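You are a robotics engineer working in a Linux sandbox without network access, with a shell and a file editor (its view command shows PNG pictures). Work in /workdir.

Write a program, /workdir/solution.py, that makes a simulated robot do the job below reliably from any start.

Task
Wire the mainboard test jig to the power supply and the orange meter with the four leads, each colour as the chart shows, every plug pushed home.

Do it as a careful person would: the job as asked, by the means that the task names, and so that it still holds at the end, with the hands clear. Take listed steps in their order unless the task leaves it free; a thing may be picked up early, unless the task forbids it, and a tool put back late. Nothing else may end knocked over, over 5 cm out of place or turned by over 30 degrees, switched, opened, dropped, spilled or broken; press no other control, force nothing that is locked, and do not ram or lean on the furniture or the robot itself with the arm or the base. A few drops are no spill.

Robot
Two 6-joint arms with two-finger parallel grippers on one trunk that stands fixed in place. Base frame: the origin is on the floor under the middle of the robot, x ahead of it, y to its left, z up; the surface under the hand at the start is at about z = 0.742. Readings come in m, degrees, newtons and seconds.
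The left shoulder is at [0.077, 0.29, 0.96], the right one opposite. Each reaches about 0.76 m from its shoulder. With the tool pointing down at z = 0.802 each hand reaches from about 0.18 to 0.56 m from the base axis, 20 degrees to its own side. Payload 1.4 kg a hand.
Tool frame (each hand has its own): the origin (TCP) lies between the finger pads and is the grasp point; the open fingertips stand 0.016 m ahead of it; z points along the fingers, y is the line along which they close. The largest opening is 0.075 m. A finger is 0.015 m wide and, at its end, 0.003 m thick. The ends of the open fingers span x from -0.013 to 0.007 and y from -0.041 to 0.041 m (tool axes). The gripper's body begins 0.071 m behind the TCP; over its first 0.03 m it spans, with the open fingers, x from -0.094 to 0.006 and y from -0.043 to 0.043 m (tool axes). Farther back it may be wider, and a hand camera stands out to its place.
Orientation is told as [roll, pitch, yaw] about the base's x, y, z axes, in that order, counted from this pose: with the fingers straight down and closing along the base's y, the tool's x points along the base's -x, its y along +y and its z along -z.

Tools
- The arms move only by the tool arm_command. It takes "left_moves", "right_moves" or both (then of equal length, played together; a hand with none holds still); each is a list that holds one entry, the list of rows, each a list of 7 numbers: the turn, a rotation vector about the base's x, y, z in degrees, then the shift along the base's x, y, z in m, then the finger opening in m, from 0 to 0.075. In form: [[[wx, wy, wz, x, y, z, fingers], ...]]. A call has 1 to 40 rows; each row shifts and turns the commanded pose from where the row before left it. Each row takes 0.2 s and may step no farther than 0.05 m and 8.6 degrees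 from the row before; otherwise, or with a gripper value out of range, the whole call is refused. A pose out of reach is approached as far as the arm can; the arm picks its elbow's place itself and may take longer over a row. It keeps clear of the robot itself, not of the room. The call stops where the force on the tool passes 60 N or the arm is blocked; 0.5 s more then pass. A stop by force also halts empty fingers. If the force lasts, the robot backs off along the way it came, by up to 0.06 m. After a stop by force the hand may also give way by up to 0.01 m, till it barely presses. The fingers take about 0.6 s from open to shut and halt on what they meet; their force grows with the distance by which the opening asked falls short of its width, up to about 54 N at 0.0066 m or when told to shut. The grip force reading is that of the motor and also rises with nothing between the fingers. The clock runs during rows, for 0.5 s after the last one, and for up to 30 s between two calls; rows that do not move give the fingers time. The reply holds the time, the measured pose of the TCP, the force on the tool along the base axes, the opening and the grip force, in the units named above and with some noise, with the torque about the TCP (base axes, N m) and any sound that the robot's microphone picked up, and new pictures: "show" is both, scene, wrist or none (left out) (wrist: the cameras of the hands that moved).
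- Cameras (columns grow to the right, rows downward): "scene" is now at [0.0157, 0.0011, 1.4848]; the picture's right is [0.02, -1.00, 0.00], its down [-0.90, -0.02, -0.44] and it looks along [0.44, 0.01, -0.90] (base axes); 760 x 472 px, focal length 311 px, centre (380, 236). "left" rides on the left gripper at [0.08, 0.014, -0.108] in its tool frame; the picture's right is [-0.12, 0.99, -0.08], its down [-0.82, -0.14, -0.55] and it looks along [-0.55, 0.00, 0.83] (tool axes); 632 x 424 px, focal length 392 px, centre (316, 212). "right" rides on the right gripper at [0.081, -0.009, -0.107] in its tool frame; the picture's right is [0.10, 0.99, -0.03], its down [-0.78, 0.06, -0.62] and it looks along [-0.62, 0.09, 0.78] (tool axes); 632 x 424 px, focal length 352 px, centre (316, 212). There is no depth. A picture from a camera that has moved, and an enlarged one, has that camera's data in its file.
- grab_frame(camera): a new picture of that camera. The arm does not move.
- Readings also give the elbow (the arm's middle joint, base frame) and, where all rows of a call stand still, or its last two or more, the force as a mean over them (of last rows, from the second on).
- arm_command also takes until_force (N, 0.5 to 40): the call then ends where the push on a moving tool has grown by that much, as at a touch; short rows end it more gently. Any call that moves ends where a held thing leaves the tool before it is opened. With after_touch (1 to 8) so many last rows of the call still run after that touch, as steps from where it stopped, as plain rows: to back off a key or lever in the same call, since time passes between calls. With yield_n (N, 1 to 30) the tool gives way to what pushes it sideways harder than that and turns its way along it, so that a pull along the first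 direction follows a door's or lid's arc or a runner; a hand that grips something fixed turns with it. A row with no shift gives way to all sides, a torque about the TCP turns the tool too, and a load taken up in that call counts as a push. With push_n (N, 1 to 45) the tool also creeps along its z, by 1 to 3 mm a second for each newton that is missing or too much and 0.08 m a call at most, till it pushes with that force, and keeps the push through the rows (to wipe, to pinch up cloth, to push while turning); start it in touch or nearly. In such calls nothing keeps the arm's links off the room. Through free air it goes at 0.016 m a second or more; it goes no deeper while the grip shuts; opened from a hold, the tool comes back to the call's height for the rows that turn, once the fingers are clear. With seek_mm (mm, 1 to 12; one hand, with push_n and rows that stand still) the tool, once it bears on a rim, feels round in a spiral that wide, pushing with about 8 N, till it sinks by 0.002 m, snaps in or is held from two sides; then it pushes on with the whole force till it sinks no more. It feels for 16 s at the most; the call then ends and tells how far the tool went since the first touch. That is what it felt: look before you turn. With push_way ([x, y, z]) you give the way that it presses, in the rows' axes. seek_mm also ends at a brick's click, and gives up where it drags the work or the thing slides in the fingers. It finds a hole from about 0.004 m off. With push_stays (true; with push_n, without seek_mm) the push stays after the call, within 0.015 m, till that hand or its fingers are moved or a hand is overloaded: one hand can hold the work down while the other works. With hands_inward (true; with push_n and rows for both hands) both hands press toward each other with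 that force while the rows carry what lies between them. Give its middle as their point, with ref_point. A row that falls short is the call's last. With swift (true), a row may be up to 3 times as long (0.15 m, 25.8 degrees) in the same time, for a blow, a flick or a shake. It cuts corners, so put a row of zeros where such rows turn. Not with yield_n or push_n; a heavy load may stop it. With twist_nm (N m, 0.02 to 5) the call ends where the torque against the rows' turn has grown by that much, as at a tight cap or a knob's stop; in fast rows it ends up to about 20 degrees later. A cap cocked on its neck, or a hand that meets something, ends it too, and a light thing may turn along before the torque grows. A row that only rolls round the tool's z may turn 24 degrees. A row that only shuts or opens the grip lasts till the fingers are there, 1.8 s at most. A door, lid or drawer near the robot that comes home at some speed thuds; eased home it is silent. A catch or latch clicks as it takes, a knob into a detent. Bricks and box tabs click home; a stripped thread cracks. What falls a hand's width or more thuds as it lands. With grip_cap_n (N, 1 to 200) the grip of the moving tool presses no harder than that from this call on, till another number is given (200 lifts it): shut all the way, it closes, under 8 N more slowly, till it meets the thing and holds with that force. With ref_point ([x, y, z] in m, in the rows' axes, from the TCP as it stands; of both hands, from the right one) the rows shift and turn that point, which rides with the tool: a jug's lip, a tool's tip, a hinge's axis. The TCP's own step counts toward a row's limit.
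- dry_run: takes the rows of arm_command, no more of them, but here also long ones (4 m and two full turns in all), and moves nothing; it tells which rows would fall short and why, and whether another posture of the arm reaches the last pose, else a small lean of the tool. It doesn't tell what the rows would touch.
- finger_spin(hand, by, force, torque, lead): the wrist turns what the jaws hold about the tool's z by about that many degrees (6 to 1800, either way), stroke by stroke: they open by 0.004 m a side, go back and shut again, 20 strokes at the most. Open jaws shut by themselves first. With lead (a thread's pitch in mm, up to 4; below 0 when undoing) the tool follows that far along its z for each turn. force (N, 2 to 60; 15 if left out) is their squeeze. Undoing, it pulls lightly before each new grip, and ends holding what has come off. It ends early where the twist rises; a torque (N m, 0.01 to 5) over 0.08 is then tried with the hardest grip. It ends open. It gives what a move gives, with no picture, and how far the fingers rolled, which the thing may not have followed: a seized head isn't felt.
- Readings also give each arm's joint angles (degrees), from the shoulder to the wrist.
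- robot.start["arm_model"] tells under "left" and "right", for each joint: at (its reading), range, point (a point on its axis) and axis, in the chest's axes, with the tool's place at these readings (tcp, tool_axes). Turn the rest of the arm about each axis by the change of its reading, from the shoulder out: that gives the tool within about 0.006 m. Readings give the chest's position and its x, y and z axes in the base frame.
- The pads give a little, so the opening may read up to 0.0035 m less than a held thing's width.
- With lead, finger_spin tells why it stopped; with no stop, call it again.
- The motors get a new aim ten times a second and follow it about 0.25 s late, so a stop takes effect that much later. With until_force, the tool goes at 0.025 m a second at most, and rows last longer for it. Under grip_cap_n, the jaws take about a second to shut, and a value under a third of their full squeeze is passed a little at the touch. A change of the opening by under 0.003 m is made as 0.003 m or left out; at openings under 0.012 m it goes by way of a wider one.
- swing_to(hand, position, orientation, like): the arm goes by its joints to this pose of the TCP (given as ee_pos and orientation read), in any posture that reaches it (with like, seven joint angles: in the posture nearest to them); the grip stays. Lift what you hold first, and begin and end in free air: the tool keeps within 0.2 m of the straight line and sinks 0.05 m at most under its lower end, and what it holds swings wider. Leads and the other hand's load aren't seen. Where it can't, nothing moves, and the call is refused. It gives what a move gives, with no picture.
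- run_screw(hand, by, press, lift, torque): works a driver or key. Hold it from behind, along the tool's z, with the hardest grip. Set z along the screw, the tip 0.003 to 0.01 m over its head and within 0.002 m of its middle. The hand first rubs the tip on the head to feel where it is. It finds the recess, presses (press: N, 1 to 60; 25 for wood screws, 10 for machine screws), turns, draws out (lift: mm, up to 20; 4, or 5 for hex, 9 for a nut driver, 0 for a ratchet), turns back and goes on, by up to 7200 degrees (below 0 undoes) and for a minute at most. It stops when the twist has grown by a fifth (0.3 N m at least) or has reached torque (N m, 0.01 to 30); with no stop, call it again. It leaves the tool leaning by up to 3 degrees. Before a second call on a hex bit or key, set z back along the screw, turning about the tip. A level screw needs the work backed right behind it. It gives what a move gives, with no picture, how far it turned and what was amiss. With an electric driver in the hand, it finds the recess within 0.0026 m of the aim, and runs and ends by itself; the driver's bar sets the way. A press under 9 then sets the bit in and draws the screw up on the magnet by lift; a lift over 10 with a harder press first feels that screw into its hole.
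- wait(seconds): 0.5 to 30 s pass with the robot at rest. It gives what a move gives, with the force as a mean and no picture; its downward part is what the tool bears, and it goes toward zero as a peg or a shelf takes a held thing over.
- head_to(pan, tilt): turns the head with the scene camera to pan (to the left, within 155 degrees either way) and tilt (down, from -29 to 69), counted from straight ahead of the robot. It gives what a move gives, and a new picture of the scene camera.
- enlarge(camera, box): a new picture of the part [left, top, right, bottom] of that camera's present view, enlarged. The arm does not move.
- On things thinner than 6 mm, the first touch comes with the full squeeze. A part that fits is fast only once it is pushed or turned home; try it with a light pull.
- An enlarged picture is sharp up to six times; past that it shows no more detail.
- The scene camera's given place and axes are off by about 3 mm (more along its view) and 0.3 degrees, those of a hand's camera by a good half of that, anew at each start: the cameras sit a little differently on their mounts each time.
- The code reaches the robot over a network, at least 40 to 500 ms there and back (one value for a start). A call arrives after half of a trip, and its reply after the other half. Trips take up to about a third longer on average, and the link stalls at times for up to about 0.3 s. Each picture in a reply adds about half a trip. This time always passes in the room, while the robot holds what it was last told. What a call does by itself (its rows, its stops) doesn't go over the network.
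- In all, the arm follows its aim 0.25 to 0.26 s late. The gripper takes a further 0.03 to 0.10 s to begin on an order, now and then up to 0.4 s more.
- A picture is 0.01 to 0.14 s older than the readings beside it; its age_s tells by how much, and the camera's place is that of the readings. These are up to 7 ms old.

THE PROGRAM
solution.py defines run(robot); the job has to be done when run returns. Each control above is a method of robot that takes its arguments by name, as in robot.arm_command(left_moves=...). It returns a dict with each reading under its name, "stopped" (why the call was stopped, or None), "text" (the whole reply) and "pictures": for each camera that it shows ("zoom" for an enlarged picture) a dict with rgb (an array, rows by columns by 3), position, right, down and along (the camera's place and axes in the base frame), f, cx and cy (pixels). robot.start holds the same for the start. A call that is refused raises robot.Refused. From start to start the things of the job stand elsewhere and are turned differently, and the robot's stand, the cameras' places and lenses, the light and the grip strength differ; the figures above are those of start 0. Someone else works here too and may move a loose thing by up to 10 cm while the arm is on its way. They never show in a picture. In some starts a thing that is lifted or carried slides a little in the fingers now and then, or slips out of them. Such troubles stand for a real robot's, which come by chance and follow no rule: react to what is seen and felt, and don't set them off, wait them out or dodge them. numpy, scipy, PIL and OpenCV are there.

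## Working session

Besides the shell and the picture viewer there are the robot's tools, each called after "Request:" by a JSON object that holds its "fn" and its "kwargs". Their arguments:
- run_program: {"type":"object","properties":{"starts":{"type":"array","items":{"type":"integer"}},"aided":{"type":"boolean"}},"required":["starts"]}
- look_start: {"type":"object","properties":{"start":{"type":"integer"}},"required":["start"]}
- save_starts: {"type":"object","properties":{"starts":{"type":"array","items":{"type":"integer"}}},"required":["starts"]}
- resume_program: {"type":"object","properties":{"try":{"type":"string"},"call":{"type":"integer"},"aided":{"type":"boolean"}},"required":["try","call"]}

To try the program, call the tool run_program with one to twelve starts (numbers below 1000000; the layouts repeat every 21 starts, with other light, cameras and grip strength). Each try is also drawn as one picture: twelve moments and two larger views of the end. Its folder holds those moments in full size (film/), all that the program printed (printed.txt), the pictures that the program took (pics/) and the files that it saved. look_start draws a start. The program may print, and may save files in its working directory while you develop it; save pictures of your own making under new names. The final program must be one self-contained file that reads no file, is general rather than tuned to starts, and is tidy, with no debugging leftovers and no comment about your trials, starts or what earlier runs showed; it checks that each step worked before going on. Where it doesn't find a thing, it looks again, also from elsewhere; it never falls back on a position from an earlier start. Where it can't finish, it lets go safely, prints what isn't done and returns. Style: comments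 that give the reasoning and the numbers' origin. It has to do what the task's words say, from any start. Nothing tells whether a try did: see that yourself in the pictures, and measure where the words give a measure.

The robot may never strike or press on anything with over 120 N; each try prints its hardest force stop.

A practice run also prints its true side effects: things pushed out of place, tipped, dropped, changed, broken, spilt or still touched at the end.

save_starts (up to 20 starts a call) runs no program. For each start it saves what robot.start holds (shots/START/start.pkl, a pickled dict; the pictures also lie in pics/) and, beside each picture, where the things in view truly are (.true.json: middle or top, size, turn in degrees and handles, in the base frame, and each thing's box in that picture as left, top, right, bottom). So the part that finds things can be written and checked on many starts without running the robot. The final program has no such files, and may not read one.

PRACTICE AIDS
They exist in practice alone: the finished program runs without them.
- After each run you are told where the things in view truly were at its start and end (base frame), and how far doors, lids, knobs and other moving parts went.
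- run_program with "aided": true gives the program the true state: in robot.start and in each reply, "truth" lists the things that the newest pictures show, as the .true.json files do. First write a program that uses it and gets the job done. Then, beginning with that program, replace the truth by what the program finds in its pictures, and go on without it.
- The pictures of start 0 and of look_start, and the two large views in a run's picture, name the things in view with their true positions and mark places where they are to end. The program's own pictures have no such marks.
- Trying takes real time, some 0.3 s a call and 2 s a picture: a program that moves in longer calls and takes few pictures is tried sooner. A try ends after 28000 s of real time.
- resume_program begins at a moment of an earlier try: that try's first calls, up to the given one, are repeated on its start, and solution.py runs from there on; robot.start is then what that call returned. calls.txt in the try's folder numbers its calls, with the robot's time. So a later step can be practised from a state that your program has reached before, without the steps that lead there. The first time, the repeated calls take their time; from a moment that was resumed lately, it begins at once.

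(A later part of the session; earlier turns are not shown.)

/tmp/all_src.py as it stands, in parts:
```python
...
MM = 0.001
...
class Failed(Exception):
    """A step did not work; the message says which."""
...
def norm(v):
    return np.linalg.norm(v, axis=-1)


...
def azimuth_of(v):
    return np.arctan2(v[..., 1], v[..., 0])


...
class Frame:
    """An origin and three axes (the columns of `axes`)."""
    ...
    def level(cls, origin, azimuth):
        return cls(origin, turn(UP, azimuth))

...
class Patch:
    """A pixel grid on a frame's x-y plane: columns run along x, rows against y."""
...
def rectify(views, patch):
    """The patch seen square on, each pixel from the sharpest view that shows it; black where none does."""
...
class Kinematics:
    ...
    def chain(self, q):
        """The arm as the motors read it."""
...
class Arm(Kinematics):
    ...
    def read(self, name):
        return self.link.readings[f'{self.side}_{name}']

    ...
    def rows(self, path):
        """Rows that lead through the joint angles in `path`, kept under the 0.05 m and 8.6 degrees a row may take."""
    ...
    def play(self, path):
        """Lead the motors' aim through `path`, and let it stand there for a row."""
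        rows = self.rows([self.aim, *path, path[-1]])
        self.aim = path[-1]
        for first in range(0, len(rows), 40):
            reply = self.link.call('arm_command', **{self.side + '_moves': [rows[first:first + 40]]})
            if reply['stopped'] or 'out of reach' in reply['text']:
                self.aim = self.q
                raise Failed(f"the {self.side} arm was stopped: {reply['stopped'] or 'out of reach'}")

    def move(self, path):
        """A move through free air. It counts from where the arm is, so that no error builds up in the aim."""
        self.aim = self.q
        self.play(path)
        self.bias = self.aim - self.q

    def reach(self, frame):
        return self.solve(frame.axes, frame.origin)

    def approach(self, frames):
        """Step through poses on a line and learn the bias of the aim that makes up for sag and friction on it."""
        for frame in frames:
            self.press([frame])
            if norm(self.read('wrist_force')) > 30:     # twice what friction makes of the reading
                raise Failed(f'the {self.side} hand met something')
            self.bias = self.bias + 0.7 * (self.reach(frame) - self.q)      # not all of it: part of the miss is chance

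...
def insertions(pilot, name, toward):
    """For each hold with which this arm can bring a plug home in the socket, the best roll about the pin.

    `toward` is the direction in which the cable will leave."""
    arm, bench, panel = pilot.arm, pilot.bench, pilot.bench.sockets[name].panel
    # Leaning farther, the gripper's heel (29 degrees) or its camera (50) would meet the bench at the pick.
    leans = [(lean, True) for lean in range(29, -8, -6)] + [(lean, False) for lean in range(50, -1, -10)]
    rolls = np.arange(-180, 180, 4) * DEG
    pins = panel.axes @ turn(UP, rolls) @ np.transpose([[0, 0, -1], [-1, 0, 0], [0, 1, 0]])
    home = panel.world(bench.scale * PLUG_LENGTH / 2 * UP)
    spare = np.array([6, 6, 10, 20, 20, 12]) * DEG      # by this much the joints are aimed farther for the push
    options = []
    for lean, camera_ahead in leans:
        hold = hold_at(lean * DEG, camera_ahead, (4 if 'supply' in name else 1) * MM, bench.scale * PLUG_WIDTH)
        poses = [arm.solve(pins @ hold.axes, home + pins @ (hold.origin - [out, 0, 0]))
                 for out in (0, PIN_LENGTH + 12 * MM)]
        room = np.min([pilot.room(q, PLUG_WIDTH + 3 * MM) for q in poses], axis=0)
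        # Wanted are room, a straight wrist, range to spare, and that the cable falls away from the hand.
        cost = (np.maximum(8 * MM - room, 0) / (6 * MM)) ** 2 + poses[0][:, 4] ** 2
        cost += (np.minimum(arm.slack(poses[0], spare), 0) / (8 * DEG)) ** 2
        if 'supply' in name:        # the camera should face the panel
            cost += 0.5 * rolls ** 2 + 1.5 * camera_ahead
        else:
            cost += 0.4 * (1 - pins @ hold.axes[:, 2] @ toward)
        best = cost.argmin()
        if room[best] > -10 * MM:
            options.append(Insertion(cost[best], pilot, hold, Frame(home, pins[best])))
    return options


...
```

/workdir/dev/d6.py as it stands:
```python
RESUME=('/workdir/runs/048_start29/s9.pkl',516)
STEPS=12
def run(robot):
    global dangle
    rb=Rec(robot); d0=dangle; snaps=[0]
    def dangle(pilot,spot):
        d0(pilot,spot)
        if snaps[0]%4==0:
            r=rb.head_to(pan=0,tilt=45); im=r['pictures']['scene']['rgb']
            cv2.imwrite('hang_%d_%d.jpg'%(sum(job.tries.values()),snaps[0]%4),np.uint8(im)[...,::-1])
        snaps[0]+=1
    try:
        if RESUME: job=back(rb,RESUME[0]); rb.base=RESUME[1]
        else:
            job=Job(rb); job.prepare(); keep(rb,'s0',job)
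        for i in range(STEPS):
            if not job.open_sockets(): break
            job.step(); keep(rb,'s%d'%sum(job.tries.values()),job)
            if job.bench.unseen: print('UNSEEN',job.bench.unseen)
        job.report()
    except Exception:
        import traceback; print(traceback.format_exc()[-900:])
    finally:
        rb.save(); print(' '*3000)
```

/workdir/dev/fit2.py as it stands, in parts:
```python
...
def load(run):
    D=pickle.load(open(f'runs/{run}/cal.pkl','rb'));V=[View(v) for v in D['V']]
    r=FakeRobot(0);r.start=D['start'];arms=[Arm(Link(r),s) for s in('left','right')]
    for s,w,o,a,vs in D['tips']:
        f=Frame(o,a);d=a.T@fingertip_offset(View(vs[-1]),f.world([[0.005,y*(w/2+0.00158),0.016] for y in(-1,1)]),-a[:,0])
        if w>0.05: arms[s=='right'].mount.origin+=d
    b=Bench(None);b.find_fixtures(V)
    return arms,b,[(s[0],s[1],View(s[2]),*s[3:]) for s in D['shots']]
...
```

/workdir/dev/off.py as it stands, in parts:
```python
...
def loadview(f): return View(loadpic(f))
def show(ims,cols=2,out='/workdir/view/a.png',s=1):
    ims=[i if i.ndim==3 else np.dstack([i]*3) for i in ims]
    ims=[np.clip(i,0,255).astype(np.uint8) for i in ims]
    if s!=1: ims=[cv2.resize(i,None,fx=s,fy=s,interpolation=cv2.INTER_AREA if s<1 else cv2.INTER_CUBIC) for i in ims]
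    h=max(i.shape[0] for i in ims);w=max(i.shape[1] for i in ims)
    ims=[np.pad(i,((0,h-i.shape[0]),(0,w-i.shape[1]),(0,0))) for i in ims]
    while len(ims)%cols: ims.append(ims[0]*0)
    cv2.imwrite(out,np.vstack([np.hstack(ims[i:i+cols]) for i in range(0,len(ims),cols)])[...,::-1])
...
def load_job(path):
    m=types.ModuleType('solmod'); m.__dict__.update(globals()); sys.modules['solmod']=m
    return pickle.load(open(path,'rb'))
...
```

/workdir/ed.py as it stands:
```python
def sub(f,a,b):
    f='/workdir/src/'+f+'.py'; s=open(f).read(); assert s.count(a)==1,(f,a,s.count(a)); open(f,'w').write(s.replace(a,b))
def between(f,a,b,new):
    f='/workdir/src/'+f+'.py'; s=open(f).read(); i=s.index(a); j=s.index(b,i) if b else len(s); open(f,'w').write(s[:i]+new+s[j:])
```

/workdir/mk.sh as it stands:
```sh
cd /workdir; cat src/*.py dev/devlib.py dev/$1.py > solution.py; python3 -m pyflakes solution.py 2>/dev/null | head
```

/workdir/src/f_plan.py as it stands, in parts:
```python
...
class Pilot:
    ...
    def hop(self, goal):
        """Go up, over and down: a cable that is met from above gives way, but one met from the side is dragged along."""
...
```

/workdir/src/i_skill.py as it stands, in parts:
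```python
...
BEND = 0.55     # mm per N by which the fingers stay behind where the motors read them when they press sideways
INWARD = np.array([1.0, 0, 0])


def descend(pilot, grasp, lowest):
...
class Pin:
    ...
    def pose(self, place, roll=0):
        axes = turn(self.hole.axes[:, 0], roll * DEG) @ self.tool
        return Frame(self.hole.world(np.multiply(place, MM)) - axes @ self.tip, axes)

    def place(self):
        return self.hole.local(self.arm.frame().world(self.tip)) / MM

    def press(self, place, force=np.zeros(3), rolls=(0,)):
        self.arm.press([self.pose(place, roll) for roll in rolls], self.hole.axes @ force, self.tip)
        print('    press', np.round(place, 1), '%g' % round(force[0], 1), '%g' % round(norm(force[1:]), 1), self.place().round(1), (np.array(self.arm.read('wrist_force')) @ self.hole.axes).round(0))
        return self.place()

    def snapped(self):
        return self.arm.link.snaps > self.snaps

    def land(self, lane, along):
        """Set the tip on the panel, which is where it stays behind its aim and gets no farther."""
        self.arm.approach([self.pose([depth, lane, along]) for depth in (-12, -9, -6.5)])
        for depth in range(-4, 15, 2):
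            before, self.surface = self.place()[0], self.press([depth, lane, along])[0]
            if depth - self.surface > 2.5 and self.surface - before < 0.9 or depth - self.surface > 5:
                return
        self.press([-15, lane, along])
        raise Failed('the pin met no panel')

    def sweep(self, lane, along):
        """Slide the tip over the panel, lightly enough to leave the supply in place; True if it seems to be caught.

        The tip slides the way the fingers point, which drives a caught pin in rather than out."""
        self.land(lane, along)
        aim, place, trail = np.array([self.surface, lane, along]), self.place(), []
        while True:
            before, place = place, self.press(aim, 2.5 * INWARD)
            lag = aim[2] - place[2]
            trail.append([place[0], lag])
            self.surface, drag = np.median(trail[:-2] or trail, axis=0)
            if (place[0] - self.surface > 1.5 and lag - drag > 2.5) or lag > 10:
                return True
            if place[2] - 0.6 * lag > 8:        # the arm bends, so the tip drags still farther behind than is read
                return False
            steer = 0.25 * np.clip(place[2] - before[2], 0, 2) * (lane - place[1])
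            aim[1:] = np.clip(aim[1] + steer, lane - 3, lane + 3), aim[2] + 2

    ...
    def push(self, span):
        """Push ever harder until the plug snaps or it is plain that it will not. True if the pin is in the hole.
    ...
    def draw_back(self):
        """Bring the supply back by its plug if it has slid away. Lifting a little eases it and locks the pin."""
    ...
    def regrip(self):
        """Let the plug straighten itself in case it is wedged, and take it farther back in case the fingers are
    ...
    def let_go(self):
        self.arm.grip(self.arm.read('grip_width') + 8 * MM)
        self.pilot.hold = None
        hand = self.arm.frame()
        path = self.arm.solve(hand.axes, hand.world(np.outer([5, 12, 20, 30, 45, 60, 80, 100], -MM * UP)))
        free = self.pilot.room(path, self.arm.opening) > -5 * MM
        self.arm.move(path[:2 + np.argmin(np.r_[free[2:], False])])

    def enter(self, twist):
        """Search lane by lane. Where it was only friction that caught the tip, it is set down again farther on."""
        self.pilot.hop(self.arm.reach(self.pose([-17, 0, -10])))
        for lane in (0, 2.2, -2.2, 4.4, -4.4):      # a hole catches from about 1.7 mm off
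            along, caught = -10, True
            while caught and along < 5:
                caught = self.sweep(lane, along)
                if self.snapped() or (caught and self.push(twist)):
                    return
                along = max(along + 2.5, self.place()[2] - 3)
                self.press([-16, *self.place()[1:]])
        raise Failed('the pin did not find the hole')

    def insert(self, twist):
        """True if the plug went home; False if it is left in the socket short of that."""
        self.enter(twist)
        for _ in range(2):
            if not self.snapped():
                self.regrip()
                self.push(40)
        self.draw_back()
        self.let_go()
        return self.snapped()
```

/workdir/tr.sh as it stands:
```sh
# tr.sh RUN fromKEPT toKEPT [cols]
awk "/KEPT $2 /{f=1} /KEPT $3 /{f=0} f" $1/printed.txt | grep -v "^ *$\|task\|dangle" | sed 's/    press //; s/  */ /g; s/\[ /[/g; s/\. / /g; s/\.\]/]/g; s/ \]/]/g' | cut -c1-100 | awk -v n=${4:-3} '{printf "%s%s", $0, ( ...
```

View /workdir/runs/050_start29/film.png

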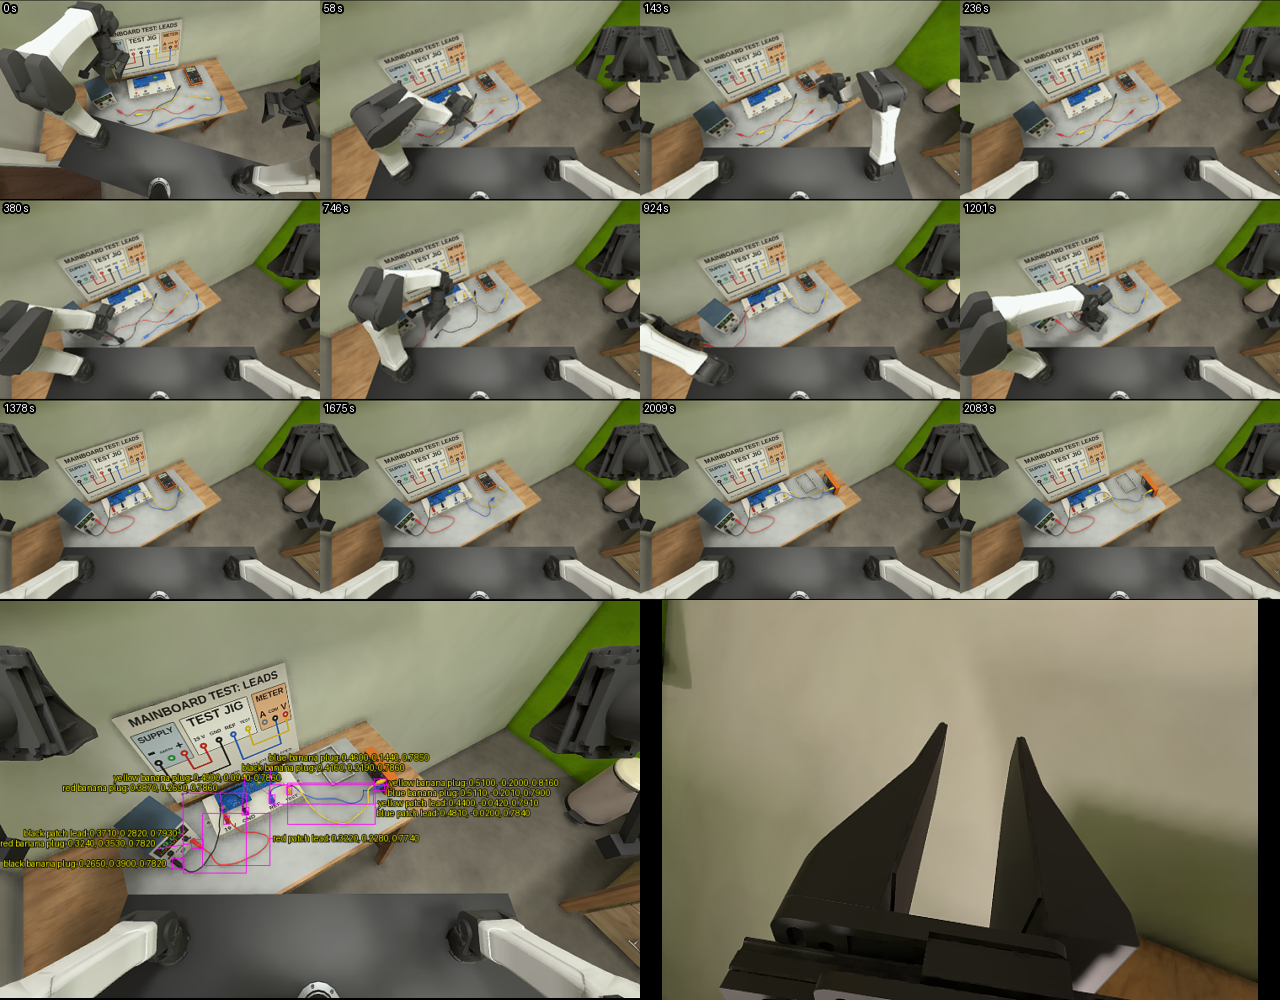

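```bash
cd /workdir && bash tr.sh runs/050_start29 s15 s16 3 | head -24; bash tr.sh runs/050_start29 s18 s19 3; cat > t9.py <<'E'
exec(open('/workdir/dev/off.py').read())
job=load_job('runs/050_start29/s18.pkl'); arm=job.pilots[1].arm
print(np.degrees(arm.limits).T, arm.lengths)
st=pickle.load(open('shots/8/start.pkl','rb')); print(st['arm_model']['right']['range'], st['arm_model']['right']['at'])
log=pickle.load(open('runs/050_start29/log.pkl','rb'))
for i in list(range(735-516,742-516))+list(range(760-516,770-516))+list(range(995-516,1006-516)):
    n,k,r=log[i]
    if 'right_ee_pos' in r:
        arm.link.readings=r; print(i+516,n,np.degrees(arm.q).round(2),r['right_joint angles'],np.array(r['right_ee_pos'])*1e3,r['right_wrist_force'])
E
python3 t9.py
```

```text
KEPT s15 at call 717 t 0 cpu 33 || meter COM blue [0.37 -0.14] ('right', 0.7, array([-0.64, 0 , 0.77])) ||  touch -4 [-0.3 0.9 -2.7] [-1.9, -0.7, 3.4]
 grip 0.0108 [0.7 0.9 -2.2] [-1.8, -0.7, 1.0] ||  ring plain 0.71 [-11.9 16 0] [-12.6 14.1 4.2] ||  ring plain 0.63 [-1.1 -2.4 0] [-0.9 -2.1 -0.9]
[-4 0 -10] 0 0 [-1 1.8 -10.2] [1 -5 -0] || [-2 0 -10] 0 0 [-1.1 0.9 -10.3] [-1 4 -1] || [0 0 -10] 0 0 [-0.1 0.4 -10.4] [-1 -1 0]
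[2 0 -10] 0 0 [1.2 0 -11] [-0 2 0] || [4 0 -10] 0 0 [2 0.3 -10.5] [-3 1 -1] || [6 0 -10] 0 0 [2.2 0.8 -9.6] [-4 -1 -1]
[2.2 0 -10] 2.5 0 [2.6 0.6 -9.8] [-5 -1 -1] || [2.2 0 -8] 2.5 0 [2.7 0.7 -9.5] [-4 0 -1] || [2.2 -0 -6] 2.5 0 [2.6 1.3 -8.7] [-6 -4 -3]
[2.2 -0.3 -4] 2.5 0 [2.8 1.3 -8.5] [-7 6 -4] || [2.2 -0.3 -2] 2.5 0 [3 1.5 -7.8] [-6 6 -7] || [2.2 -0.6 0] 2.5 0 [3.3 1.5 -6.2] [-8 5 -7]
[2.2 -1.2 2] 2.5 0 [3.2 1.3 -5.1] [-8 5 -8] || [2.2 -1.6 4] 2.5 0 [3.2 1.1 -3.6] [-8 5 -6] || [2.2 -2 6] 2.5 0 [3.3 0.4 -1.7] [-9 6 -7]
[2.2 -2.2 8] 2.5 0 [3.4 0.7 -1.1] [-9 5 -8] || [2.2 -2.3 10] 2.5 0 [3.3 0.8 4.3] [-8 6 -6] || [2.2 -2.6 12] 2.5 0 [3.4 0.7 4.6] [-8 6 -7]
[2.2 -2.7 14] 2.5 0 [3.4 1 5.2] [-10 5 -9] || [2.2 -2.8 16] 2.5 0 [3.3 1.3 6.4] [-11 5 -10] || [2.2 -3 18] 2.5 0 [3 -0.1 10] [-9 -3 -8]
[2.2 -3 20] 2.5 0 [3 -0.1 11.5] [-8 -1 -8] || [2.2 -2.9 22] 2.5 0 [3 -1.3 14.3] [-8 6 -7] || [-16 -1.3 14.3] 0 0 [-10.7 -0.4 12.2] [1 -2 1]
[-4 2.2 -10] 0 0 [-6.8 0.5 -10.5] [-0 0 -0] || [-6.8 2.2 -10] 2.5 0 [-2.2 3.7 -13.1] [0 -1 1] || [-6.8 2.2 -8] 2.5 0 [-3 3.7 -11.6] [-1 5 -1]
[-6.8 1.6 -6] 2.5 0 [-3.2 2.4 -8.5] [-0 6 -1] || [-6.8 1.5 -4] 2.5 0 [-2.8 3.2 -7.5] [0 -3 -1] || [-6.8 1.3 -2] 2.5 0 [-3.5 2.9 -6] [-1 5 -0]
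[-6.8 1 0] 2.5 0 [-3.7 3.2 -4] [-0 4 -1] || [-6.8 0.5 2] 2.5 0 [-3.9 3 -1.4] [0 5 -1] || [-6.8 0.1 4] 2.5 0 [-3.7 2.8 0.5] [-1 6 0]
[-6.8 -0.2 6] 2.5 0 [-3.9 2.9 2.8] [-1 5 -1] || [-6.8 -0.6 8] 2.5 0 [-3.7 3.3 4.9] [-1 6 -1] || [-6.8 -0.8 10] 2.5 0 [-3.7 3.3 6.9] [-2 6 -1]
[-6.8 -0.8 12] 2.5 0 [-3.6 2 9] [-0 1 -0] || [-6.8 -0.7 14] 2.5 0 [-3.2 2.5 10.1] [-1 -1 -1] || [-6.8 -0.8 16] 2.5 0 [-1 2.4 12.8] [1 -4 -1]
[-16 2.4 12.8] 0 0 [-16.1 3.1 13.2] [1 -6 2] || [-4 -2.2 -10] 0 0 [-4.2 -1.8 -10.4] [-1 6 -1] || [-2 -2.2 -10] 0 0 [-1.3 -1.3 -9.5] [-1 -0 0]
[0 -2.2 -10] 0 0 [0.8 -1.2 -9.8] [-1 -2 1] || [2 -2.2 -10] 0 0 [1.5 -1.4 -9.7] [-2 -2 -0] || [4 -2.2 -10] 0 0 [1.6 -1.2 -9.2] [-2 -3 -1]
[6 -2.2 -10] 0 0 [2.3 -1 -9.2] [-3 5 -2] || [2.3 -2.2 -10] 2.5 0 [2.4 -1.1 -9.5] [-3 -5 -1] || [2.3 -2.2 -8] 2.5 0 [2.7 -0.8 -8.7] [-4 -3 -3]
[2.3 -2.5 -6] 2.5 0 [2.7 -0.7 -8] [-6 -4 -3] || [2.3 -2.8 -4] 2.5 0 [2.5 -0.5 -7.7] [-5 3 -5] || [2.3 -2.9 -2] 2.5 0 [2.7 -0.5 -7] [-7 3 -7]
[2.3 -3.2 0] 2.5 0 [2.9 0 -6.3] [-7 2 -8] || [2.3 -3.6 2] 2.5 0 [3.1 -1.1 -4] [-8 6 -6] || [2.3 -4.1 4] 2.5 0 [3 -1.5 -2.7] [-7 6 -6]
[2.3 -4.4 6] 2.5 0 [2.9 -2.1 -0.1] [-6 5 -5] || [2.3 -4.4 8] 2.5 0 [2.9 -2.6 4.1] [-7 4 -5] || [2.3 -4.2 10] 2.5 0 [2.8 -2.6 4.6] [-8 -1 -6]
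[2.3 -4.2 12] 2.5 0 [3 -2.9 6.4] [-8 5 -7] || [2.3 -3.9 14] 2.5 0 [3.2 -2.7 7.1] [-9 1 -8] || [2.3 -3.8 16] 2.5 0 [3 -2.5 7.6] [-10 -1 -8]
[2.3 -3.8 18] 2.5 0 [2.8 -3.1 11.2] [-7 5 -6] || [2.3 -3.3 20] 2.5 0 [2.9 -2.8 12.4] [-8 -0 -8] || [2.3 -3.1 22] 2.5 0 [2.7 -3.3 15] [-8 -2 -5]
[-16 -3.3 15] 0 0 [-13 -2 13] [2 -6 1] || [-4 4.4 -10] 0 0 [-6.9 2.5 -10.3] [-0 6 0] || [-6.9 4.4 -10] 2.5 0 [-3.9 4.7 -13.2] [0 4 0]
KEPT s18 at call 965 t 0 cpu 49 || meter V yellow [0.35 -0.05] ('right', 0.7, array([-0.64, 0 , 0.77])) ||  touch -4 [0.5 0 -2.6] [-1.5, 0.4, 1.7]
 grip 0.0108 [1.4 -0.6 -2.5] [-3.1, -0.9, 2.3] ||  ring red 0.82 [-3 -0 0] [-2.9 0.1 -0.5] || [-4 0 -10] 0 0 [-5.3 0.3 -10.1] [-2 1 -0]
[-2 0 -10] 0 0 [-1.7 0.4 -10.1] [-0 -1 -1] || [0 0 -10] 0 0 [-0.3 0.3 -9.6] [-2 2 0] || [2 0 -10] 0 0 [1.8 0.1 -9.9] [-0 0 -0]
[4 0 -10] 0 0 [4 0.1 -9.6] [-1 1 -1] || [6 0 -10] 0 0 [5.4 0.2 -10.3] [-3 3 -1] || [8 0 -10] 0 0 [5.5 0.4 -9.7] [-4 -0 -2]
[10 0 -10] 0 0 [5.8 0.1 -8.9] [-4 7 -1] || [5.8 0 -10] 2.5 0 [6.2 0.6 -9.6] [-5 4 -0] || [5.8 0 -8] 2.5 0 [6.2 0.8 -9.2] [-6 -4 -5]
[5.8 -0.1 -6] 2.5 0 [6 0.9 -8.4] [-6 -5 -6] || [5.8 -0.3 -4] 2.5 0 [5.9 1.1 -7.8] [-6 -4 -6] || [5.8 -0.4 -2] 2.5 0 [6.4 1.3 -7.1] [-8 -5 -8]
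[5.8 -0.7 0] 2.5 0 [6.5 0.9 -5.5] [-7 4 -6] || [5.8 -1 2] 2.5 0 [9 -0.5 0.1] [-3 2 -1] || [5.8 -0.8 4] 2.5 0 [12.1 -0.4 0.4] [-2 -5 -3]
[5.8 -0.7 6] 2.5 0 [12.4 -0.4 0.8] [-2 5 -2] ||  rolls -6.0 8.0 || [12.4 -0.4 0.8] 5 0 [17.7 -0.4 -0.2] [-5 -6 -2]
[17.7 -0.4 0.8] 4.7 0 [19.3 -0.2 0.5] [-7 -6 -3] ||  [1009] heard snap stopped None || ['right hand out of reach, approached as far as the arm can: row 6 (row 6: joint 3 at its end (1 is 
meter V: the right arm was stopped: out of reach. || Clearing away: the right hand met something. || Clearing away: the right hand met something.
Clearing away: the right hand met something. || 
[[-100.      -88.0201   12.      -74.3149  -88.     -118.    ]
 [ 100.      117.9799  161.2603  101.6851   88.      118.    ]] [0.264  0.2522 0.074 ]
[[-148.0, 173.0], [-88.0, 118.0], [0.0, 0.0], [2.0, 175.0], [-88.0, 88.0], [2.0, 178.0], [-118.0, 118.0]] [-15.73, 6.24, 0.0, 99.46, 74.6, 90.36, -15.49]
736 arm_command [  4.97  48.62  50.41  71.8  -40.91 101.27] [5.0, 48.6, 0.0, 64.2, 58.0, 49.1, 101.3] [ 548.9 -115.3  927.2] [-0.1, -0.2, -1.7]
737 arm_command [  7.05  56.49  34.4   77.63 -40.95 104.58] [7.1, 56.6, 0.0, 47.9, 64.1, 49.0, 104.5] [576.  -93.8 935.9] [-3.8, -0.5, -1.2]
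738 arm_command [  7.26  61.45  44.89  63.3  -40.94 104.59] [7.3, 61.4, 0.0, 58.7, 49.5, 49.1, 104.6] [573.6 -92.1 848.4] [-0.9, -1.3, 0.6]
739 arm_command [  7.17  61.97  45.25  61.95 -40.96 104.61] [7.2, 62.0, 0.0, 58.9, 48.3, 49.1, 104.6] [575.3 -92.7 843. ] [-0.3, -0.3, 0.9]
740 arm_command [  7.2   62.3   45.46  61.4  -40.96 104.64] [7.2, 62.3, 0.0, 59.1, 47.7, 49.1, 104.6] [575.3 -92.5 839.4] [-0.5, 0.3, 1.0]
741 arm_command [  7.21  62.63  45.23  61.37 -40.97 104.52] [7.2, 62.5, 0.0, 59.2, 47.5, 49.1, 104.6] [575.5 -92.3 837.6] [0.3, 0.0, 1.1]
760 arm_command [  9.09  64.15  43.99  60.44 -39.76 107.08] [9.1, 64.1, 0.0, 57.8, 46.7, 50.2, 107.1] [575.9 -76.9 827.8] [-5.5, -8.8, 9.5]
761 arm_command [  9.22  64.15  43.96  60.44 -39.75 107.35] [9.2, 64.2, 0.0, 57.7, 46.7, 50.3, 107.4] [575.7 -75.7 827.9] [-5.2, -9.8, 10.6]
762 arm_command [  9.57  64.33  43.61  59.99 -39.7  107.71] [9.6, 64.3, 0.0, 57.3, 46.3, 50.3, 107.7] [577.  -72.2 828.3] [3.0, -8.1, 9.1]
763 arm_command [  9.74  64.31  43.66  59.79 -39.66 108.1 ] [9.7, 64.4, 0.0, 57.3, 46.1, 50.3, 108.0] [577.1 -70.7 828.3] [0.5, -7.6, 8.3]
764 arm_command [ 10.06  64.7   42.83  59.93 -39.47 108.37] [10.1, 64.7, 0.0, 56.6, 46.2, 50.5, 108.3] [578.4 -67.8 828.4] [-6.1, -6.5, 8.2]
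765 arm_command [  9.8   62.64  43.9   60.68 -39.73 108.19] [9.8, 62.6, 0.0, 57.6, 46.9, 50.2, 108.2] [576.9 -70.1 841.9] [2.1, 1.2, -1.1]
766 arm_command [  7.28  61.61  47.06  60.88 -39.99 105.09] [7.3, 61.6, 0.0, 60.8, 47.1, 50.0, 105.1] [572.1 -93.9 835.7] [5.2, -0.2, -1.2]
767 arm_command [  7.27  61.39  47.29  60.28 -40.51 104.58] [7.3, 61.3, 0.0, 61.2, 46.4, 49.5, 104.7] [572.6 -92.9 838.3] [4.5, 0.8, -1.6]
768 arm_command [  7.26  61.4   47.33  60.07 -40.48 104.6 ] [7.3, 61.4, 0.0, 61.1, 46.3, 49.5, 104.7] [573.1 -93.  838.1] [-1.3, 0.1, -0.8]
769 arm_command [  7.19  61.79  46.75  60.25 -40.6  104.26] [7.2, 61.8, 0.0, 60.5, 46.5, 49.4, 104.3] [574.2 -93.3 837.6] [-0.3, 0.0, 0.2]
995 arm_command [  4.59  73.36  26.1   75.25 -41.55  96.27] [4.6, 73.3, 0.0, 40.0, 61.4, 48.4, 96.4] [ 589.  -113.9  826. ] [-3.3, -1.4, 2.6]
996 arm_command [  4.55  73.38  26.33  75.02 -41.95  96.31] [4.6, 73.4, 0.0, 40.0, 61.3, 48.1, 96.4] [ 588.8 -113.6  825.8] [0.3, -1.5, 3.5]
997 arm_command [  4.55  73.73  25.87  75.18 -42.25  96.44] [4.5, 73.8, 0.0, 39.5, 61.5, 47.7, 96.4] [ 589.2 -113.1  825.5] [-6.6, -1.5, 4.2]
998 arm_command [  4.42  73.31  26.94  74.47 -42.45  96.38] [4.5, 73.4, 0.0, 40.4, 61.0, 47.6, 96.4] [ 588.6 -114.   825. ] [-4.0, -0.4, 4.7]
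999 arm_command [  4.48  73.38  26.8   74.58 -42.46  96.32] [4.5, 73.4, 0.0, 40.6, 60.8, 47.5, 96.4] [ 588.4 -113.5  825. ] [4.2, -4.9, 6.2]
1000 arm_command [  4.54  73.32  26.94  74.43 -42.55  96.41] [4.6, 73.3, 0.0, 40.8, 60.6, 47.5, 96.4] [ 588.3 -112.8  825.2] [5.3, -5.6, 5.8]
1001 arm_command [  4.68  73.09  27.18  74.34 -42.24  96.57] [4.7, 73.1, 0.0, 41.0, 60.5, 47.7, 96.6] [ 588.  -112.   825.4] [4.1, -6.1, 6.1]
1002 arm_command [  4.78  73.14  27.13  74.35 -42.13  96.78] [4.8, 73.0, 0.0, 41.2, 60.4, 47.9, 96.9] [ 587.9 -111.2  824.9] [4.6, -7.7, 7.5]
1003 arm_command [  5.1   73.09  26.97  74.28 -41.6   97.05] [5.1, 73.0, 0.0, 40.7, 60.5, 48.4, 97.1] [ 588.2 -109.1  824.9] [-4.4, -5.7, 7.2]
1004 arm_command [  5.82  73.53  26.37  73.66 -41.03  97.49] [5.8, 73.5, 0.0, 40.3, 59.7, 49.0, 97.6] [ 589.3 -103.1  822.5] [-2.0, -1.2, 3.4]
1005 arm_command [  5.92  73.25  27.53  72.53 -40.78  98.03] [5.9, 73.4, 0.0, 41.1, 58.9, 49.2, 98.0] [ 589.2 -102.6  819.5] [4.7, -2.9, 1.8]
```

```bash
cd /workdir && python3 - <<'E'
exec(open('/workdir/dev/off.py').read())
job=load_job('runs/048_start29/s15.pkl'); b=job.bench
R='runs/049_start29/pics/'
P=Patch(Frame.level(b.sockets['meter COM'].panel.origin,azimuth_of(np.array([0.06,0.998]))),(-0.02,0.02),(-0.02,0.02),0.1*MM)
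ims=[np.clip(rectify([loadview(R+f+'.png')],P)*2.0,0,255) for f in ('688_zoom','699_zoom')]
show(ims,2)
E
```

```text
(no output)
```

View /workdir/view/a.png

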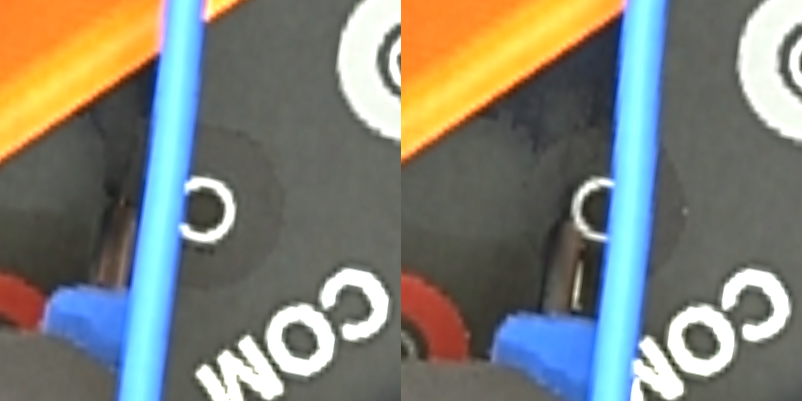

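```bash
cd /workdir && python3 - <<'E'
import sys; sys.path.insert(0,'/workdir')
from ed import *
sub('c_arm','''            if reply['stopped'] or 'out of reach' in reply['text']:
                self.aim = self.q
                raise Failed(f"the {self.side} arm was stopped: {reply['stopped'] or 'out of reach'}")
''','''            if reply['stopped']:
                self.aim = self.q
                raise Failed(reply['stopped'])
''')
sub('c_arm','''        self.bias = self.aim - self.q

''','''        self.bias = self.aim - self.q
        if norm(self.chain(self.aim).tcp - self.read('ee_pos')) > 0.05:      # sag and friction explain half of that
            raise Failed(f'the {self.side} arm fell short')

''')
sub('h_hold','spare = np.array([6, 6, 10, 20, 20, 12])','spare = np.array([6, 6, 18, 20, 20, 12])')
between('i_skill','    def land(self','    def sweep(','''    def land(self, lane, along):
        """Set the tip on the panel, which is where it stays behind its aim and a light push gets it no farther.

        It comes from high enough up that the joints' friction, worth up to 8 mm, is all taken up on the way."""
        self.arm.press([self.pose([depth, lane, along]) for depth in (-24, -15)])
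        self.arm.approach([self.pose([depth, lane, along]) for depth in (-12, -9, -6.5)])
        for depth in range(-4, 15, 2):
            self.surface = self.press([depth, lane, along])[0]
            if depth > self.surface + 2.5 and self.press([self.surface, lane, along], TOUCH)[0] < self.surface + 1.5:
                return
        self.press([-24, lane, along])
        raise Failed('the pin met no panel')

''')
sub('i_skill','self.press(aim, 2.5 * INWARD)','self.press(aim, TOUCH)')
sub('i_skill','''INWARD = np.array([1.0, 0, 0])
''','''INWARD = np.array([1.0, 0, 0])
TOUCH = 2.5 * INWARD        # half of what makes the supply slide
''')
sub('i_skill','Slide the tip over the panel, lightly enough to leave the supply in place; True','Slide the tip over the panel; True')
sub('i_skill','self.pose([-17, 0, -10])','self.pose([-24, 0, -10])')
sub('i_skill','self.press([-16, *self.place()[1:]])','self.press([-24, *self.place()[1:]])')
between('i_skill','    def insert(self, twist):',None,'''    def insert(self, twist):
        """True if the plug went home; False if it is left in the socket short of that."""
        self.pilot.hop(self.arm.reach(self.pose([-24, 0, -10])))
        try:
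            self.enter(twist)
            for _ in range(2):
                if not self.snapped():
                    self.regrip()
                    self.push(40)
            self.draw_back()
        except Failed as trouble:
            # A plug that is in has to be left there: pulling at it would lift the meter out of its cradle.
            if not self.pilot.hold or self.place()[0] < self.surface + 5:
                raise
            print(f'Leaving the plug as it is: {trouble}.')
        self.let_go()
        return self.snapped()


''')
sub('i_skill','''farther on."""
        self.pilot.hop(self.arm.reach(self.pose([-24, 0, -10])))
''','''farther on."""
''')
E
sed -i "s#^RESUME=.*#RESUME=None#; s/^STEPS=.*/STEPS=26/" dev/d6.py; bash mk.sh d6; python3 - <<'E'
# how far do free moves fall short?
exec(open('/workdir/dev/off.py').read())
for R in ('048_start21','048_start28','048_start29'):
    log=pickle.load(open(f'/workdir/runs/{R}/log.pkl','rb')); last=log[0][2]; E=[]
    for n,k,r in log[1:]:
        if n=='arm_command':
            s='left' if 'left_moves' in k else 'right'; rows=np.array(k[s+'_moves'][0])
            E.append(norm(rows[:,3:6].sum(0)-(np.array(r[s+'_ee_pos'])-last[s+'_ee_pos'])))
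        if 'left_ee_pos' in r: last=r
    print(np.sort(E)[-8:])
E
```

```text
[0.0186 0.0205 0.0219 0.0243 0.0262 0.0396 0.0757 0.0839]
[0.0267 0.0278 0.0279 0.0286 0.0339 0.0355 0.0437 0.0576]
[0.0165 0.0168 0.0169 0.0179 0.0246 0.0259 0.0462 0.0603]
```

```bash
cd /workdir && python3 - <<'E'
exec(open('/workdir/dev/off.py').read())
for R in ('048_start21','048_start28','048_start29'):
    log=pickle.load(open(f'/workdir/runs/{R}/log.pkl','rb')); last=log[0][2]; E=[]
    for i,(n,k,r) in enumerate(log[1:]):
        if n=='arm_command':
            s='left' if 'left_moves' in k else 'right'; rows=np.array(k[s+'_moves'][0])
            e=rows[:,3:6].sum(0)-(np.array(r[s+'_ee_pos'])-last[s+'_ee_pos'])
            if norm(e)>0.03: print(R,i+1,len(rows),e.round(3),last[s+'_ee_pos'],r[s+'_ee_pos'],r[s+'_joint angles'])
        if 'left_ee_pos' in r: last=r
E
```

```text
048_start21 192 4 [0.029 0.038 0.069] [0.434, 0.0986, 0.7888] [0.441, 0.0998, 0.7945] [46.4, 53.7, 0.0, 85.9, 48.8, 128.6, -84.9]
048_start21 641 4 [0.001 0.049 0.058] [0.4421, 0.2002, 0.7763] [0.4387, 0.2083, 0.7855] [46.7, 61.8, 0.0, 82.7, -22.8, 78.4, 66.8]
048_start21 653 8 [ 0.009 -0.024 -0.03 ] [0.3676, 0.2045, 0.7871] [0.374, 0.1986, 0.7834] [52.9, 53.3, 0.0, 99.4, -29.3, 86.9, 69.8]
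048_start28 401 3 [ 0.034 -0.018  0.043] [0.5459, 0.0164, 0.7886] [0.5496, 0.0143, 0.7974] [32.3, 46.8, 0.0, 106.2, -34.7, 97.6, 2.2]
048_start28 483 7 [ 0.03  -0.032 -0.002] [0.451, 0.2447, 0.8981] [0.3992, 0.2903, 0.8212] [10.5, 27.3, 0.0, 109.2, 44.1, 121.6, 69.4]
048_start28 601 3 [ 0.023 -0.006  0.026] [0.4753, -0.4071, 0.802] [0.4772, -0.4073, 0.8057] [-16.2, 29.4, 0.0, 144.2, -56.7, 83.3, -8.2]
048_start28 656 3 [ 0.022 -0.003  0.025] [0.479, -0.379, 0.8022] [0.4811, -0.3789, 0.8056] [-8.9, 29.4, 0.0, 145.0, -57.8, 93.7, -2.4]
048_start29 1005 3 [0.035 0.019 0.046] [0.5574, -0.0763, 0.8151] [0.5621, -0.0742, 0.8215] [21.8, 41.1, 0.0, 112.9, -38.0, 80.9, -3.6]
048_start29 1167 8 [-0.029 -0.014 -0.033] [0.5745, -0.1005, 0.8125] [0.5841, -0.0938, 0.8299] [14.5, 44.3, 0.0, 109.2, -40.6, 61.7, -14.9]
```

```bash
cd /workdir && sed -i "s/self.read('ee_pos')) > 0.05: /self.read('ee_pos')) > 0.08: /" src/c_arm.py && bash mk.sh d6
```

```text
(no output)
```

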